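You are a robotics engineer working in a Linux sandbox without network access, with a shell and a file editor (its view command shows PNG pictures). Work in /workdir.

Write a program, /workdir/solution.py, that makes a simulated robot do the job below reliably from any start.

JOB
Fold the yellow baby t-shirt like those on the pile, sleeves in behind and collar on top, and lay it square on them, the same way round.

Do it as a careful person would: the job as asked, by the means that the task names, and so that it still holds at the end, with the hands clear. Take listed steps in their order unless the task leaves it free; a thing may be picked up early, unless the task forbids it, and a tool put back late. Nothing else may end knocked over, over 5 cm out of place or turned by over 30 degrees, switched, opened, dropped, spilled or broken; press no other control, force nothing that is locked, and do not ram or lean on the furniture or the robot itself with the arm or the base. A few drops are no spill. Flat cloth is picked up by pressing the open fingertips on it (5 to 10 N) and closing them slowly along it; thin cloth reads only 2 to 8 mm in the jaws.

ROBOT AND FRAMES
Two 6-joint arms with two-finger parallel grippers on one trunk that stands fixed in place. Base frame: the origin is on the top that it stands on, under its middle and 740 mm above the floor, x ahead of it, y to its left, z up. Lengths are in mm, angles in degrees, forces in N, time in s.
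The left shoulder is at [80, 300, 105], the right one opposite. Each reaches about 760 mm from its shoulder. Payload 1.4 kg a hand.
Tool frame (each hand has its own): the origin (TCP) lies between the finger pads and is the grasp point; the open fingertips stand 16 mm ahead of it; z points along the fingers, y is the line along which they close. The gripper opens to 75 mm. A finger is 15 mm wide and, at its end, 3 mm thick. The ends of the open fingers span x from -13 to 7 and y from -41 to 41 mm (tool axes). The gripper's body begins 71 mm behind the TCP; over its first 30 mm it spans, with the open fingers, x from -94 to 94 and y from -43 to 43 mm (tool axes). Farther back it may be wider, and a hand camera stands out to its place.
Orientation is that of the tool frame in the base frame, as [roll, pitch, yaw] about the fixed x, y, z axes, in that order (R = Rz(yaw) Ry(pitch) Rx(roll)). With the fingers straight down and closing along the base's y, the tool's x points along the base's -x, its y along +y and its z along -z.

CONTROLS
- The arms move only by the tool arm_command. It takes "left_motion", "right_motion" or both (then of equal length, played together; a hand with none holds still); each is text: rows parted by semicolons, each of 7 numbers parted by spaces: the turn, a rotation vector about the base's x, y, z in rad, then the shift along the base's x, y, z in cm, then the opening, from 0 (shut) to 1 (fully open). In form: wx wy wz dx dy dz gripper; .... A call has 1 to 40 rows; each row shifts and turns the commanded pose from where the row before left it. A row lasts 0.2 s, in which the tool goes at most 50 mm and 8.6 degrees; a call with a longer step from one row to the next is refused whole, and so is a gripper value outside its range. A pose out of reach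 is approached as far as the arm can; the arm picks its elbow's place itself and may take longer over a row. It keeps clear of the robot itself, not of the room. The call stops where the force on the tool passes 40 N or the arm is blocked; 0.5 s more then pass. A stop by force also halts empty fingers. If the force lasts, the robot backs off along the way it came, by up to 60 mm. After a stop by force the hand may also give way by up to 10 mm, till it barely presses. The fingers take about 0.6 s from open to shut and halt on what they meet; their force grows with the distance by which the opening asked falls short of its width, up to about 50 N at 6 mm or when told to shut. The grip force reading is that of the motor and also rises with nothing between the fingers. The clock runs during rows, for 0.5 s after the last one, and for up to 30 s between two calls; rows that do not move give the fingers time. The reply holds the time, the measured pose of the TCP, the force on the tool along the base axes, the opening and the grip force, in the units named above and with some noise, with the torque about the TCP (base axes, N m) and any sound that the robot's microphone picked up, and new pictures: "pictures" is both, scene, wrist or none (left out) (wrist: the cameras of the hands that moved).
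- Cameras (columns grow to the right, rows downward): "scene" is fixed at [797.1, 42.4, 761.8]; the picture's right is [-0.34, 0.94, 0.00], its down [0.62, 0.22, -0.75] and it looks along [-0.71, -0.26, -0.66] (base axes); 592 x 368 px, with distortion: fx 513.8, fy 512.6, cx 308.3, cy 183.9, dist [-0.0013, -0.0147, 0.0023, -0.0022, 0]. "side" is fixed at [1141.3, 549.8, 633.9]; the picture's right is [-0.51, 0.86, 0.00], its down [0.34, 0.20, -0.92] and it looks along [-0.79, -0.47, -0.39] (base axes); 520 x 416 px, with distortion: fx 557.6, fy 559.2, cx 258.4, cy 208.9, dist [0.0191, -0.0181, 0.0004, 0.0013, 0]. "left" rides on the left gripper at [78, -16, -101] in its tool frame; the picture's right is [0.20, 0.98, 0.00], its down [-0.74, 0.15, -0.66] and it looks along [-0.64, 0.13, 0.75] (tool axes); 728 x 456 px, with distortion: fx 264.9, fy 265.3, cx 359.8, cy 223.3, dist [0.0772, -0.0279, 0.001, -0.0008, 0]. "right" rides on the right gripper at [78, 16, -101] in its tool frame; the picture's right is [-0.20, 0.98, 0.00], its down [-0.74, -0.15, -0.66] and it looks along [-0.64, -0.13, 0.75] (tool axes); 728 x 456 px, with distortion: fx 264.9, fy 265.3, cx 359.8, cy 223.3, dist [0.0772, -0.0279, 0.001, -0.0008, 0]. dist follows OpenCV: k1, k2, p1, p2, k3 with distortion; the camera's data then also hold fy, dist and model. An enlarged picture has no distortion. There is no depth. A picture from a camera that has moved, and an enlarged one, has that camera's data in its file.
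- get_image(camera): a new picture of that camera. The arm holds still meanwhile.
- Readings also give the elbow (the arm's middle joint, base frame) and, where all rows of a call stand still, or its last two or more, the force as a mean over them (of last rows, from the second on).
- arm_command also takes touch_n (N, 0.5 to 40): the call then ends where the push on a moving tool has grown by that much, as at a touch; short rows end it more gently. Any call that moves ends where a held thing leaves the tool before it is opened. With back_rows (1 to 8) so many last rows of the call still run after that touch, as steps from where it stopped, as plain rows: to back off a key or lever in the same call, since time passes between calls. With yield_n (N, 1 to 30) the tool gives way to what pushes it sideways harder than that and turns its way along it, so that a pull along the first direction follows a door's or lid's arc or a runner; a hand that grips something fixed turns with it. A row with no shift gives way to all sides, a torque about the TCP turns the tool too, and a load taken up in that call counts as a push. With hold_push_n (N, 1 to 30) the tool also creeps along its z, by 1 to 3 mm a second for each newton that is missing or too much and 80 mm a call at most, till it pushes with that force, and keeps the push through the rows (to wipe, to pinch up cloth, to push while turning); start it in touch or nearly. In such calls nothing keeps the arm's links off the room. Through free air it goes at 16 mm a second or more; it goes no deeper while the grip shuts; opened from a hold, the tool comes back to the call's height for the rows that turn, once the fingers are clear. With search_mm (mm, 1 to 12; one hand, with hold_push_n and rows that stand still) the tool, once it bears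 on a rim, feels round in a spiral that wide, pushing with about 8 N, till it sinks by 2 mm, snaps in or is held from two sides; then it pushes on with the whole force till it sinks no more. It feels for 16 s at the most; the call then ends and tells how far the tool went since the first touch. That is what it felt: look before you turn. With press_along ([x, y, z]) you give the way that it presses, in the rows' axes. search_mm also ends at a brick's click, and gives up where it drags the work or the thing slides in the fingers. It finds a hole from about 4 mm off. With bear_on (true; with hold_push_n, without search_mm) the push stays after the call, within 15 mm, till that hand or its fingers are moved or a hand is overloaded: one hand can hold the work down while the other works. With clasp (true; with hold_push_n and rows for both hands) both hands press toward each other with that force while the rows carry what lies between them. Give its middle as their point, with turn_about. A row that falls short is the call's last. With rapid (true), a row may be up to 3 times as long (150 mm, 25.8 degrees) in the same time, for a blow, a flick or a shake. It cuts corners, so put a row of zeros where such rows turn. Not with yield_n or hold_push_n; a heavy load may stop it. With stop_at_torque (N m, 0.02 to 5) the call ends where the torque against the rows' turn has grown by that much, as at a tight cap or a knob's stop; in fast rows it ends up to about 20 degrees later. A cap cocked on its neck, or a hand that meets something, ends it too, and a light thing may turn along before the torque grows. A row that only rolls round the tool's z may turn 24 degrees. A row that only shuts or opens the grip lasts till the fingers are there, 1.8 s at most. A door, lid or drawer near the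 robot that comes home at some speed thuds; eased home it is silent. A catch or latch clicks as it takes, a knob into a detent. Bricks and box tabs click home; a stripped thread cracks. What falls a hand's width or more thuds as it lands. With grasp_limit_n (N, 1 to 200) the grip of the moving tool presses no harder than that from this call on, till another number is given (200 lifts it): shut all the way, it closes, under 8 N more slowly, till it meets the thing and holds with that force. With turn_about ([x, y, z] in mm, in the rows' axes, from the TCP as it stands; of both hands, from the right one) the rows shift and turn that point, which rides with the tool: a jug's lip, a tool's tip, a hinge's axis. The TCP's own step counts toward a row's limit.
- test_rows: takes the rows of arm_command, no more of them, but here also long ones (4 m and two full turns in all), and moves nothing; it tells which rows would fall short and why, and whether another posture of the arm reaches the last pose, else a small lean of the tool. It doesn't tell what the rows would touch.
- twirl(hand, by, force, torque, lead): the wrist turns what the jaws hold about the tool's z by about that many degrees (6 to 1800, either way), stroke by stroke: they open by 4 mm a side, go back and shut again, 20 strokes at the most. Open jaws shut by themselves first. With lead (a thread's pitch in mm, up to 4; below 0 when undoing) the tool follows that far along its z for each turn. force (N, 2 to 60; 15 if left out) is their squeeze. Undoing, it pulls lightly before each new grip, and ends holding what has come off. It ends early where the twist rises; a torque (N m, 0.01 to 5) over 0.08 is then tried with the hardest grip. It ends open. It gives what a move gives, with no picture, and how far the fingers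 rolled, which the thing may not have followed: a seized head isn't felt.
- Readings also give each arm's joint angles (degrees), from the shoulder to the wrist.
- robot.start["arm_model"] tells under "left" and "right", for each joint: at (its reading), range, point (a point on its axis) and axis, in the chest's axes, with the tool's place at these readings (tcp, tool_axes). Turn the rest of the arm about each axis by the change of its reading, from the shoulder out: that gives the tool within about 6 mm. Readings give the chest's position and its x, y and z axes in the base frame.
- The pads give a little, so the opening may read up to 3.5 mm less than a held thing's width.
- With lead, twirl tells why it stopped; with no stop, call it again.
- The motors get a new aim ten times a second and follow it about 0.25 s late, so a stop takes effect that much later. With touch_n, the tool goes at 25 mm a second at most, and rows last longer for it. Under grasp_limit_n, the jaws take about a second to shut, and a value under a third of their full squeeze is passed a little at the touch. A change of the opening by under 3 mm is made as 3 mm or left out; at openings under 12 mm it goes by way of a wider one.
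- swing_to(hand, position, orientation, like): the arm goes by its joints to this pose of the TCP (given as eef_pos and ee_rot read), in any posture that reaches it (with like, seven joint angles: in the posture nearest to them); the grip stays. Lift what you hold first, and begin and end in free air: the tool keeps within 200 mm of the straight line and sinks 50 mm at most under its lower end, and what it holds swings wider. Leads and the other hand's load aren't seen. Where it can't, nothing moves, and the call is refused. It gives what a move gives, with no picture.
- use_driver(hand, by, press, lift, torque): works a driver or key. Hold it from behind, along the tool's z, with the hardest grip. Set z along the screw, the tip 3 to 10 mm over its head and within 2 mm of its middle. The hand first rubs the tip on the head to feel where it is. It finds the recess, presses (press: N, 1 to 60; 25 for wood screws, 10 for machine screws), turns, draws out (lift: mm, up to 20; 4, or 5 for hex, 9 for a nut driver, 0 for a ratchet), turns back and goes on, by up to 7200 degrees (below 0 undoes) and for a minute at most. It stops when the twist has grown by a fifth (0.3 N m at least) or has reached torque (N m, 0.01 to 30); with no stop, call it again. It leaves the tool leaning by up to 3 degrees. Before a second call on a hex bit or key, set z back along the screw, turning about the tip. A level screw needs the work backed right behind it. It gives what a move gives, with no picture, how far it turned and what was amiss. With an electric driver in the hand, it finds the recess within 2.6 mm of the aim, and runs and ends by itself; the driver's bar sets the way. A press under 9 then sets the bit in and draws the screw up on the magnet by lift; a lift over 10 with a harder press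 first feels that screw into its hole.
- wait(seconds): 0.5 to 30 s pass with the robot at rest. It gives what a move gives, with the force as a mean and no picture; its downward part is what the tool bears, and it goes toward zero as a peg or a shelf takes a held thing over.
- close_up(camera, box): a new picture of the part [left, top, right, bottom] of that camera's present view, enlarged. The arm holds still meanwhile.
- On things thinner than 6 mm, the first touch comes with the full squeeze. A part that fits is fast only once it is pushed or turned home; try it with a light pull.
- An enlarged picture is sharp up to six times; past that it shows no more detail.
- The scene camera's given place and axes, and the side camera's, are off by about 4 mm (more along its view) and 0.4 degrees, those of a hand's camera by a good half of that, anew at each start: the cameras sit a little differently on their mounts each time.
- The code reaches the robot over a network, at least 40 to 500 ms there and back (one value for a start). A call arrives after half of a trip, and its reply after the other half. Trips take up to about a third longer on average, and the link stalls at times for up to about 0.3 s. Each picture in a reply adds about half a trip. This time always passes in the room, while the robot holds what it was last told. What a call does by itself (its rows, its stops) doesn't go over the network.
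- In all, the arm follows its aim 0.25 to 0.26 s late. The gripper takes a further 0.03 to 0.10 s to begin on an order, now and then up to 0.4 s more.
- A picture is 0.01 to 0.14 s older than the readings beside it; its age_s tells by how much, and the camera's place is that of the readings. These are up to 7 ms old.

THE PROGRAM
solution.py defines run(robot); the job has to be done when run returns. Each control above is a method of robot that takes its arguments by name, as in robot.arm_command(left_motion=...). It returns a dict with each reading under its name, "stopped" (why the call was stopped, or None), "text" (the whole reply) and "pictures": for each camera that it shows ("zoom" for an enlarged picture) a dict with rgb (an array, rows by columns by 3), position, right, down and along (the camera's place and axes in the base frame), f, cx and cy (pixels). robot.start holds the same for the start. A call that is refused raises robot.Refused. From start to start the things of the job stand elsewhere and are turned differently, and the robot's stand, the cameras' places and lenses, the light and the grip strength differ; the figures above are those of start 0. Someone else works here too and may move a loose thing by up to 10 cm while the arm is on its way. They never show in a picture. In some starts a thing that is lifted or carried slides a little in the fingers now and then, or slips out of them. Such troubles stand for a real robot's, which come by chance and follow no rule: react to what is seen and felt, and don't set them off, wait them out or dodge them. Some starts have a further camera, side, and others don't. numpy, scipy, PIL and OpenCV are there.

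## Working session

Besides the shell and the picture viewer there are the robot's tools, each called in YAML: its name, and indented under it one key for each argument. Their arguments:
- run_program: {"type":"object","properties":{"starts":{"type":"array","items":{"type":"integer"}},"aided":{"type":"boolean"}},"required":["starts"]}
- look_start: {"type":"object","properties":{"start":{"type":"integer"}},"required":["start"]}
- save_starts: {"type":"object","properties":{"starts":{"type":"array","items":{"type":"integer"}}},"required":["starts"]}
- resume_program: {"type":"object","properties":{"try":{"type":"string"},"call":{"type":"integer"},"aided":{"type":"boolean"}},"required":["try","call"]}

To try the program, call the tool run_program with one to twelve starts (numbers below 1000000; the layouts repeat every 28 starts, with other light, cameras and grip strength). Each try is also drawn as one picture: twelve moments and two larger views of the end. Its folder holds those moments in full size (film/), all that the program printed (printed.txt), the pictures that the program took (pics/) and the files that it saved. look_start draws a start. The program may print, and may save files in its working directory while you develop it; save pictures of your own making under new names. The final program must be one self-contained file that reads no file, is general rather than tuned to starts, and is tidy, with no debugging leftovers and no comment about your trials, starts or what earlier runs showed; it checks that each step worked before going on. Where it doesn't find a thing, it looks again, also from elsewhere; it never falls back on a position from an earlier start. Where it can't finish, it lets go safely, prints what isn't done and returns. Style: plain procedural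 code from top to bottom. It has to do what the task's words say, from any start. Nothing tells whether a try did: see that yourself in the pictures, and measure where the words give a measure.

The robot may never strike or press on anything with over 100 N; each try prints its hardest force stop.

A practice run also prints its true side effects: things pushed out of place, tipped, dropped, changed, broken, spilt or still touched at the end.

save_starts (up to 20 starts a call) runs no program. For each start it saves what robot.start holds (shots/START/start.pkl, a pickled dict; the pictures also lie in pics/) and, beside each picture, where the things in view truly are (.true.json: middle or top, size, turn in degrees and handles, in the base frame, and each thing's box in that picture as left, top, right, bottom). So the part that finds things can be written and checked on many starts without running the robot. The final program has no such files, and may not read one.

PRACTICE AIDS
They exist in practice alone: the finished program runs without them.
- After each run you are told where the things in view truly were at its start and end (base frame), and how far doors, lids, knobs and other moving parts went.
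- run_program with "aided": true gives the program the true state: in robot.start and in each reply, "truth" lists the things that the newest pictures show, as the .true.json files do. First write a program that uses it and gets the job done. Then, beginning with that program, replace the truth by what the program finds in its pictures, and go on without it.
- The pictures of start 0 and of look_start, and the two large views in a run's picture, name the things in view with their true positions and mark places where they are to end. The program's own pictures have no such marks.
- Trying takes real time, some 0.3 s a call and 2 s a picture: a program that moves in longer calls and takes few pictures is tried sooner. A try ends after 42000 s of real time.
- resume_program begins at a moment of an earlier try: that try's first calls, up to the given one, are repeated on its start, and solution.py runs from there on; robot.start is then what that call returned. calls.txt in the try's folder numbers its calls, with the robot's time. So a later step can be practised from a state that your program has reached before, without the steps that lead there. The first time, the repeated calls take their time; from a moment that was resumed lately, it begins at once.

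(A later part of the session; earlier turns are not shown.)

View /workdir/view/a.png

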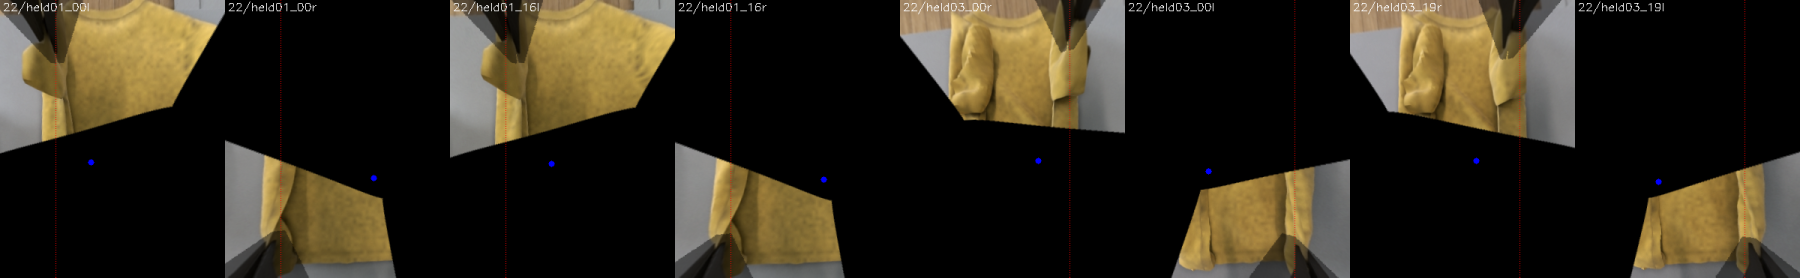

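```bash
cd /workdir; wc -l src/*.py; cat build.sh
```

```text
  229 src/act.py
   48 src/dbg.py
    8 src/e23.py
    9 src/e24.py
   13 src/e25.py
   54 src/e26.py
   44 src/e26lib.py
   36 src/e27.py
   39 src/e28.py
   17 src/e29.py
   39 src/e30.py
  147 src/fit.py
  400 src/fold.py
  183 src/kin.py
   18 src/main0.py
  136 src/mot.py
    1 src/off6.py
    6 src/res.py
   96 src/top.py
  129 src/vis.py
 1652 total
#!/bin/bash
# build.sh part... : solution.py = library + parts
cd /workdir; (cd src; cat kin.py mot.py vis.py top.py fit.py act.py fold.py dbg.py "$@") > solution.py
```

```bash
cd /workdir; cat src/kin.py src/mot.py
```

```text
"""Folds the yellow baby t-shirt and lays it on the pile."""
import itertools
from functools import partial

import cv2
import numpy as np
from scipy import ndimage
from scipy.interpolate import CubicHermiteSpline
from scipy.linalg import block_diag
from scipy.optimize import least_squares, minimize
from scipy.spatial.transform import Rotation

HANDS = ("left", "right")
SIDE = {"left": 1.0, "right": -1.0}
OTHER = {"left": "right", "right": "left"}
UP = np.array([0.0, 0.0, 1.0])
CORNER = np.array([-60.0, -740.0])  # cell (0, 0) of the table's map; a cell is 1 mm, rows run along x
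CELLS = (700, 1200)
state = {}


class Failed(Exception):
    """The job cannot be finished."""


# ---------------------------------------------------------------- geometry

def rot(axis, degrees):
    angle = np.radians(degrees)
    i = "xyz".index(axis)
    j, k = (i + 1) % 3, (i + 2) % 3
    matrix = np.zeros(np.shape(angle) + (3, 3))
    matrix[..., i, i] = 1.0
    matrix[..., j, j] = matrix[..., k, k] = np.cos(angle)
    matrix[..., k, j], matrix[..., j, k] = np.sin(angle), -np.sin(angle)
    return matrix


def length(v):
    return np.linalg.norm(v, axis=-1)


def unit(v):
    return np.asarray(v, float) / np.maximum(length(v), 1e-9)[..., None]


def heading(v):
    return np.degrees(np.arctan2(np.asarray(v)[..., 1], np.asarray(v)[..., 0]))


def toward(degrees):
    return np.stack([np.cos(np.radians(degrees)), np.sin(np.radians(degrees))], -1)


def wrap(degrees):
    return (degrees + 180.0) % 360.0 - 180.0


def at(xy, z):
    return np.array([xy[0], xy[1], z], float)


def turn_between(a, b):
    return Rotation.from_matrix(b @ a.T).as_rotvec()


def frame_at(origin, degrees):
    """A level frame: its origin, and its two axes as rows."""
    return np.asarray(origin, float), toward(np.array([degrees, degrees + 90.0]))


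def out_of(frame, points):
    return frame[0] + np.asarray(points, float) @ frame[1]


def into(frame, points):
    return (np.asarray(points, float) - frame[0]) @ frame[1].T


# ---------------------------------------------------------------- the arms

UPPER_ARM, FOREARM, WRIST, HAND = 264.0, 252.2, 73.3, np.array([42.5, 0.0, 167.2])
JOINT_LOW = np.array([-145.0, -85.0, 8.0, -72.0, -85.0, -115.0])
JOINT_HIGH = np.array([145.0, 115.0, 158.0, 99.5, 85.0, 115.0])
FINGERTIPS = np.array([-3.0, 0.0, 16.0])  # the middle between them, in the tool's frame
HAND_BALLS = np.array([(-14, 0, -11, 14), (-52, 38, -70, 12), (-52, -38, -70, 12), (-88, 42, -100, 14), (-90, -36, -78, 14),
                       (-80, 0, -88, 18), (-4, 34, -62, 12), (-4, -34, -62, 12), (88, -20, -112, 19), (35, -12, -112, 12),
                       (-45, 0, -95, 40), (-45, 0, -150, 37), (-47, 0, -195, 37)], float)
MAST = np.linspace([0.0, 0.0, 20.0], [0.0, 0.0, 740.0], 19), np.r_[68.0, 52.0, np.full(17, 27.0)]
THINGS_HEIGHT = 48.0
FARTHEST = 575.0  # unless the table is seen to end, a wall may stand beyond this
# How an arm and its camera differ from what the readings tell, and the usual sizes of these errors.
JOINT_OFFSETS, FOOT_SHIFT, CAMERA_TURN, CAMERA_SHIFT = slice(0, 6), slice(6, 9), slice(9, 12), slice(12, 15)
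USUAL_ERRORS = np.array([0.5, 1.0, 1.0, 4.0, 2.0, 4.0, 15.0, 5.0, 5.0, 0.3, 0.3, 0.3, 3.0, 3.0, 3.0])


def arm_base(hand):
    return np.array([60.0, 300.0 * SIDE[hand], 105.0]) + state["errors"][hand][FOOT_SHIFT]


def bearing(hand, point):
    return heading(np.asarray(point)[..., :2] - arm_base(hand)[:2])


def tool_axes(yaw, tilt=(0.0, 0.0)):
    """Fingers down and turned by yaw, then tilted toward the level vector tilt by its length in degrees."""
    way = heading(tilt)
    return rot("z", way) @ rot("y", -length(tilt)) @ rot("z", yaw - way) @ np.diag([-1.0, 1.0, -1.0])


def joints_for(hand, p, axes):
    """Joint angles (between the links) of poses, and their margins to the limits in degrees."""
    c = p - axes @ HAND - arm_base(hand)
    azimuth = heading(c)
    local = rot("z", -azimuth) @ axes
    sideways = np.degrees(np.arcsin(np.clip(local[..., 1, 2], -1, 1)))
    pitch = np.degrees(np.arctan2(local[..., 0, 2], local[..., 2, 2])) % 360.0
    roll = heading((rot("x", sideways) @ rot("y", -pitch) @ local)[..., 0])
    r = length(c[..., :2]) - 20.0 - WRIST * np.sin(np.radians(pitch))
    z = c[..., 2] - WRIST * np.cos(np.radians(pitch))
    span = np.hypot(r, z)
    bend = np.arccos(np.clip((span ** 2 - UPPER_ARM ** 2 - FOREARM ** 2) / (2 * UPPER_ARM * FOREARM), -1, 1))
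    shoulder = np.degrees(np.arctan2(r, z) - np.arctan2(FOREARM * np.sin(bend), UPPER_ARM + FOREARM * np.cos(bend)))
    bend = np.degrees(bend)
    q = np.stack([azimuth, shoulder, bend, pitch - shoulder - bend, sideways, roll], -1)
    read = q - state["errors"][hand][JOINT_OFFSETS]
    spare = (UPPER_ARM + FOREARM - span[..., None]) / 2.0 - 4.0
    return q, np.concatenate([np.minimum(read - JOINT_LOW, JOINT_HIGH - read), spare], -1)


def arm_points(hand, q):
    """Shoulder, elbow, wrist, hand's root and TCP, and the tool's axes, at these joint angles."""
    plane, pitches = rot("z", q[..., 0]), np.cumsum(q[..., 1:4], -1)
    points = [arm_base(hand) + plane[..., 0] * 20.0]
    for i, link in enumerate((UPPER_ARM, FOREARM, WRIST)):
        points.append(points[-1] + link * (plane @ rot("y", pitches[..., i]))[..., 2])
    axes = plane @ rot("y", pitches[..., 2]) @ rot("x", -q[..., 4]) @ rot("z", q[..., 5])
    return np.stack(points + [points[-1] + axes @ HAND], -2), axes


def arm_balls(hand, q):
    """Centres and radii of balls that cover an arm: 9 up to the elbow, 8 from there to the wrist, then the hand's."""
    points, axes = arm_points(hand, q)
    shoulder, elbow, wrist, root, tcp = np.moveaxis(points, -2, 0)
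    plane = rot("z", q[..., 0])
    foot = np.broadcast_to(arm_base(hand) - 90.0 * UP, shoulder.shape)
    bracket = wrist - 240.0 * (plane @ rot("y", q[..., 1:3].sum(-1) + 13.0))[..., 2]
    motor = root - 72.0 * (plane @ rot("y", q[..., 1:4].sum(-1)))[..., 0]
    links = [np.linspace(a, b, count, axis=-2) for a, b, count in (
        (foot, (foot + shoulder) / 2, 2), (shoulder, elbow, 7), (bracket, wrist, 7), (motor, motor, 1))]
    own = tcp[..., None, :] + (HAND_BALLS[:, :3] * [1.0, SIDE[hand], 1.0]) @ np.swapaxes(axes, -1, -2)
    radii = np.r_[45.0, 48.0, 60.0, np.full(5, 44.0), 58.0, 56.0, np.full(5, 42.0), 52.0, 46.0, HAND_BALLS[:, 3]]
    return np.concatenate(links + [own], -2), radii


def gaps(a, b):
    """How far each ball of a is from the nearest one of b."""
    squares = (a[0] ** 2).sum(-1)[..., None] + (b[0] ** 2).sum(-1)[..., None, :] - 2.0 * a[0] @ np.swapaxes(b[0], -1, -2)
    return (np.sqrt(np.abs(squares)) - b[1]).min(-1) - a[1]


def clear_of_things(points):
    """How far these points are from the pile and the basket."""
    level = ndimage.map_coordinates(state["clear"], np.moveaxis(points[..., :2] - CORNER, -1, 0), order=1, mode="nearest")
    return np.hypot(level, np.maximum(points[..., 2] - THINGS_HEIGHT, 0.0))


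def room_for(hand, p, axes):
    """How freely the arm holds these poses (its joints' margins, its gaps to itself and to the room), and its balls."""
    q, margins = joints_for(hand, p, axes)
    centres, radii = arm_balls(hand, q)
    own = gaps((centres[..., 17:, :], radii[17:]), (centres[..., :7, :], radii[:7])).min(-1)
    mast = gaps((centres[..., 8:, :], radii[8:]), MAST).min(-1)
    body = centres[..., 18:, :]
    table = (np.min([body[..., 2], state["farthest"] - body[..., 0], clear_of_things(body)], 0) - radii[18:]).min(-1)
    return np.concatenate([margins, np.stack([own - 10.0, mast, table], -1) / 2.0 - 5.0], -1), (centres, radii)


def tcp_for(tips, axes, opening=0.0):
    """The TCP that puts the fingertips' middle over these points, and the lowest tip at their height."""
    p = tips - axes @ FINGERTIPS
    p[..., 2] += 10.0 * np.abs(axes[..., 2, 0]) + (opening / 2.0 + 2.0) * np.abs(axes[..., 2, 1])
    return p


# ---------------------------------------------------------------- moving

PARKED = {"left": np.array([25.0, -20.0, 75.0, 85.0, 0.0, -40.0]),
          "right": np.array([-25.0, -20.0, 75.0, 85.0, 0.0, 40.0])}
JAW = 75.0
APART = 14.0  # the least gap between the two arms


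def offset(hand, p, axes, sign):
    """The pose to which the joints' offsets (sign 1) or their reverse (sign -1) take this one."""
    q = joints_for(hand, p, axes)[0]
    points, turns = arm_points(hand, np.array([q, q + sign * state["errors"][hand][JOINT_OFFSETS]]))
    return p + points[1, -1] - points[0, -1], turns[1] @ turns[0].T @ axes


def as_read(hand, p, axes):
    p, axes = offset(hand, p, axes, -1)
    return p - state["errors"][hand][FOOT_SHIFT], axes


def reading(hand, reply=None):
    reply = reply or state["last"]
    return (np.array(reply[hand + "_eef_pos"], float),
            Rotation.from_euler("xyz", reply[hand + "_ee_rot"], degrees=True).as_matrix())


def pose(hand, reply=None):
    p, axes = reading(hand, reply)
    return offset(hand, p + state["errors"][hand][FOOT_SHIFT], axes, 1)


def lag(hand):
    """From where the hand has come to rest to where it is commanded."""
    return state["aim"][hand][0] - reading(hand)[0]


def joints(hand):
    return joints_for(hand, *pose(hand))[0]


def width(hand):
    return state["last"][hand + "_width"]


def begin(robot):
    state.clear()
    state.update(robot=robot, last=robot.start, farthest=FARTHEST, clear=np.full(CELLS, 999.0), grey={}, held=[], least=np.inf, grabs=0)
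    state["errors"] = {hand: 0.0 * USUAL_ERRORS for hand in HANDS}
    state["aim"] = {hand: reading(hand) for hand in HANDS}
    state["opening"] = {hand: JAW if width(hand) > 20 else 0.0 for hand in HANDS}


def send(rows, **options):
    """Plays each hand's rows of (turn, shift, opening); tells whether all of them ran."""
    text = {hand + "_motion": "; ".join(" ".join("%.4f" % v for v in [*turn, *(shift / 10.0), opening / JAW])
                                        for turn, shift, opening in steps) for hand, steps in rows.items()}
    reply = state["last"] = state["robot"].arm_command(**text, **options)
    whole = not reply["stopped"] and "out of reach" not in reply["text"]
    for hand, steps in rows.items():
        p, axes = state["aim"][hand]
        for turn, shift, opening in steps:
            p, axes = p + shift, Rotation.from_rotvec(turn).as_matrix() @ axes
        if "hold_push_n" in options:
            p = at(p, reading(hand)[0][2] - 5.0)
        state["aim"][hand] = (p, axes) if whole else reading(hand)
        state["opening"][hand] = opening if whole or width(hand) > 12.0 else 0.0
    log(rows, options, reply)
    return whole


def move(paths, speed=48.0, rest=0, pictures="none", **options):
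    """Takes each hand through its (position, axes, opening); both reach their n-th one together."""
    turn_step = 0.0029 * max(speed, 50.0)
    now = dict(state["aim"])
    rows = {hand: [] for hand in paths}
    for goals in zip(*paths.values()):
        legs = {}
        for hand, (p, axes, opening) in zip(paths, goals):
            p, axes = as_read(hand, p, axes)
            legs[hand] = turn_between(now[hand][1], axes), p - now[hand][0], opening
            now[hand] = p, axes
        count = max(max(length(turn) / turn_step, length(shift) / speed) for turn, shift, _ in legs.values())
        count = max(1, int(np.ceil(count)))
        for hand, (turn, shift, opening) in legs.items():
            rows[hand] += [(turn / count, shift / count, opening)] * count
    for steps in rows.values():
        steps += [(np.zeros(3), np.zeros(3), steps[-1][2])] * rest
    total = len(next(iter(rows.values())))
    if speed > 50.0:
        options["rapid"] = True
    return all(send({hand: steps[first:first + 40] for hand, steps in rows.items()},
                    pictures=pictures if first + 40 >= total else "none", **options) for first in range(0, total, 40))


def sweep(stations):
    """The joint angles of both arms in small steps through these stations."""
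    steps = {hand: [] for hand in HANDS}
    for start, end in zip(stations, stations[1:]):
        longest = 0.0
        for hand in HANDS:
            points, axes = arm_points(hand, np.linspace(start[hand], end[hand], 9))
            turns = Rotation.from_matrix(axes[1:] @ np.swapaxes(axes[:-1], 1, 2)).magnitude()
            longest = max(longest, 8 * length(np.diff(points[:, -1], axis=0)).max() / 85.0, 8 * turns.max() / 0.24)
        for hand in HANDS:
            steps[hand] += list(np.linspace(start[hand], end[hand], int(longest) + 2)[1:])
    return {hand: np.array(q) for hand, q in steps.items()}


def swing_path(goals):
    """A way for both arms to these joint angles (a hand with none stays) that keeps them clear of each other."""
    start = {hand: joints(hand) for hand in HANDS}
    end = {**start, **goals}
    detours = [[], *([{**start, hand: end[hand]}] for hand in HANDS), *([{**start, hand: PARKED[hand]},
               {**end, hand: PARKED[hand]}] for hand in HANDS), [PARKED]]
    found = []
    for detour in detours:
        steps = sweep([start, *detour, end])
        apart = gaps(*(arm_balls(hand, steps[hand]) for hand in HANDS)).min(-1)
        found.append((min(apart.min() - min(apart[-1], APART + 6.0), 0.0), -len(apart), steps))
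    steps = max(found, key=lambda way: way[:2])[2]
    return {hand: [(points[-1], axes) for points, axes in zip(*arm_points(hand, steps[hand]))] for hand in HANDS}


def swing(goals, opening=0.0, **options):
    """Moves the arms through free air to these joint angles, and sets the opening at the end."""
    for attempt in range(4):
        paths = {hand: [(*step, opening if i >= len(path) - 3 else state["opening"][hand]) for i, step in enumerate(path)]
                 for hand, path in swing_path(goals).items()}
        if move(paths, speed=100.0, **options):
            return
        for hand in HANDS:
            points, axes = arm_points(hand, joints(hand) + [7.0 * SIDE[hand], -1.5 * attempt, -2.0, 0.0, 0.0, 0.0])
            move({hand: [(points[-1], axes, JAW / 2)]})
    raise Failed("the arms do not get to where they are sent")
```

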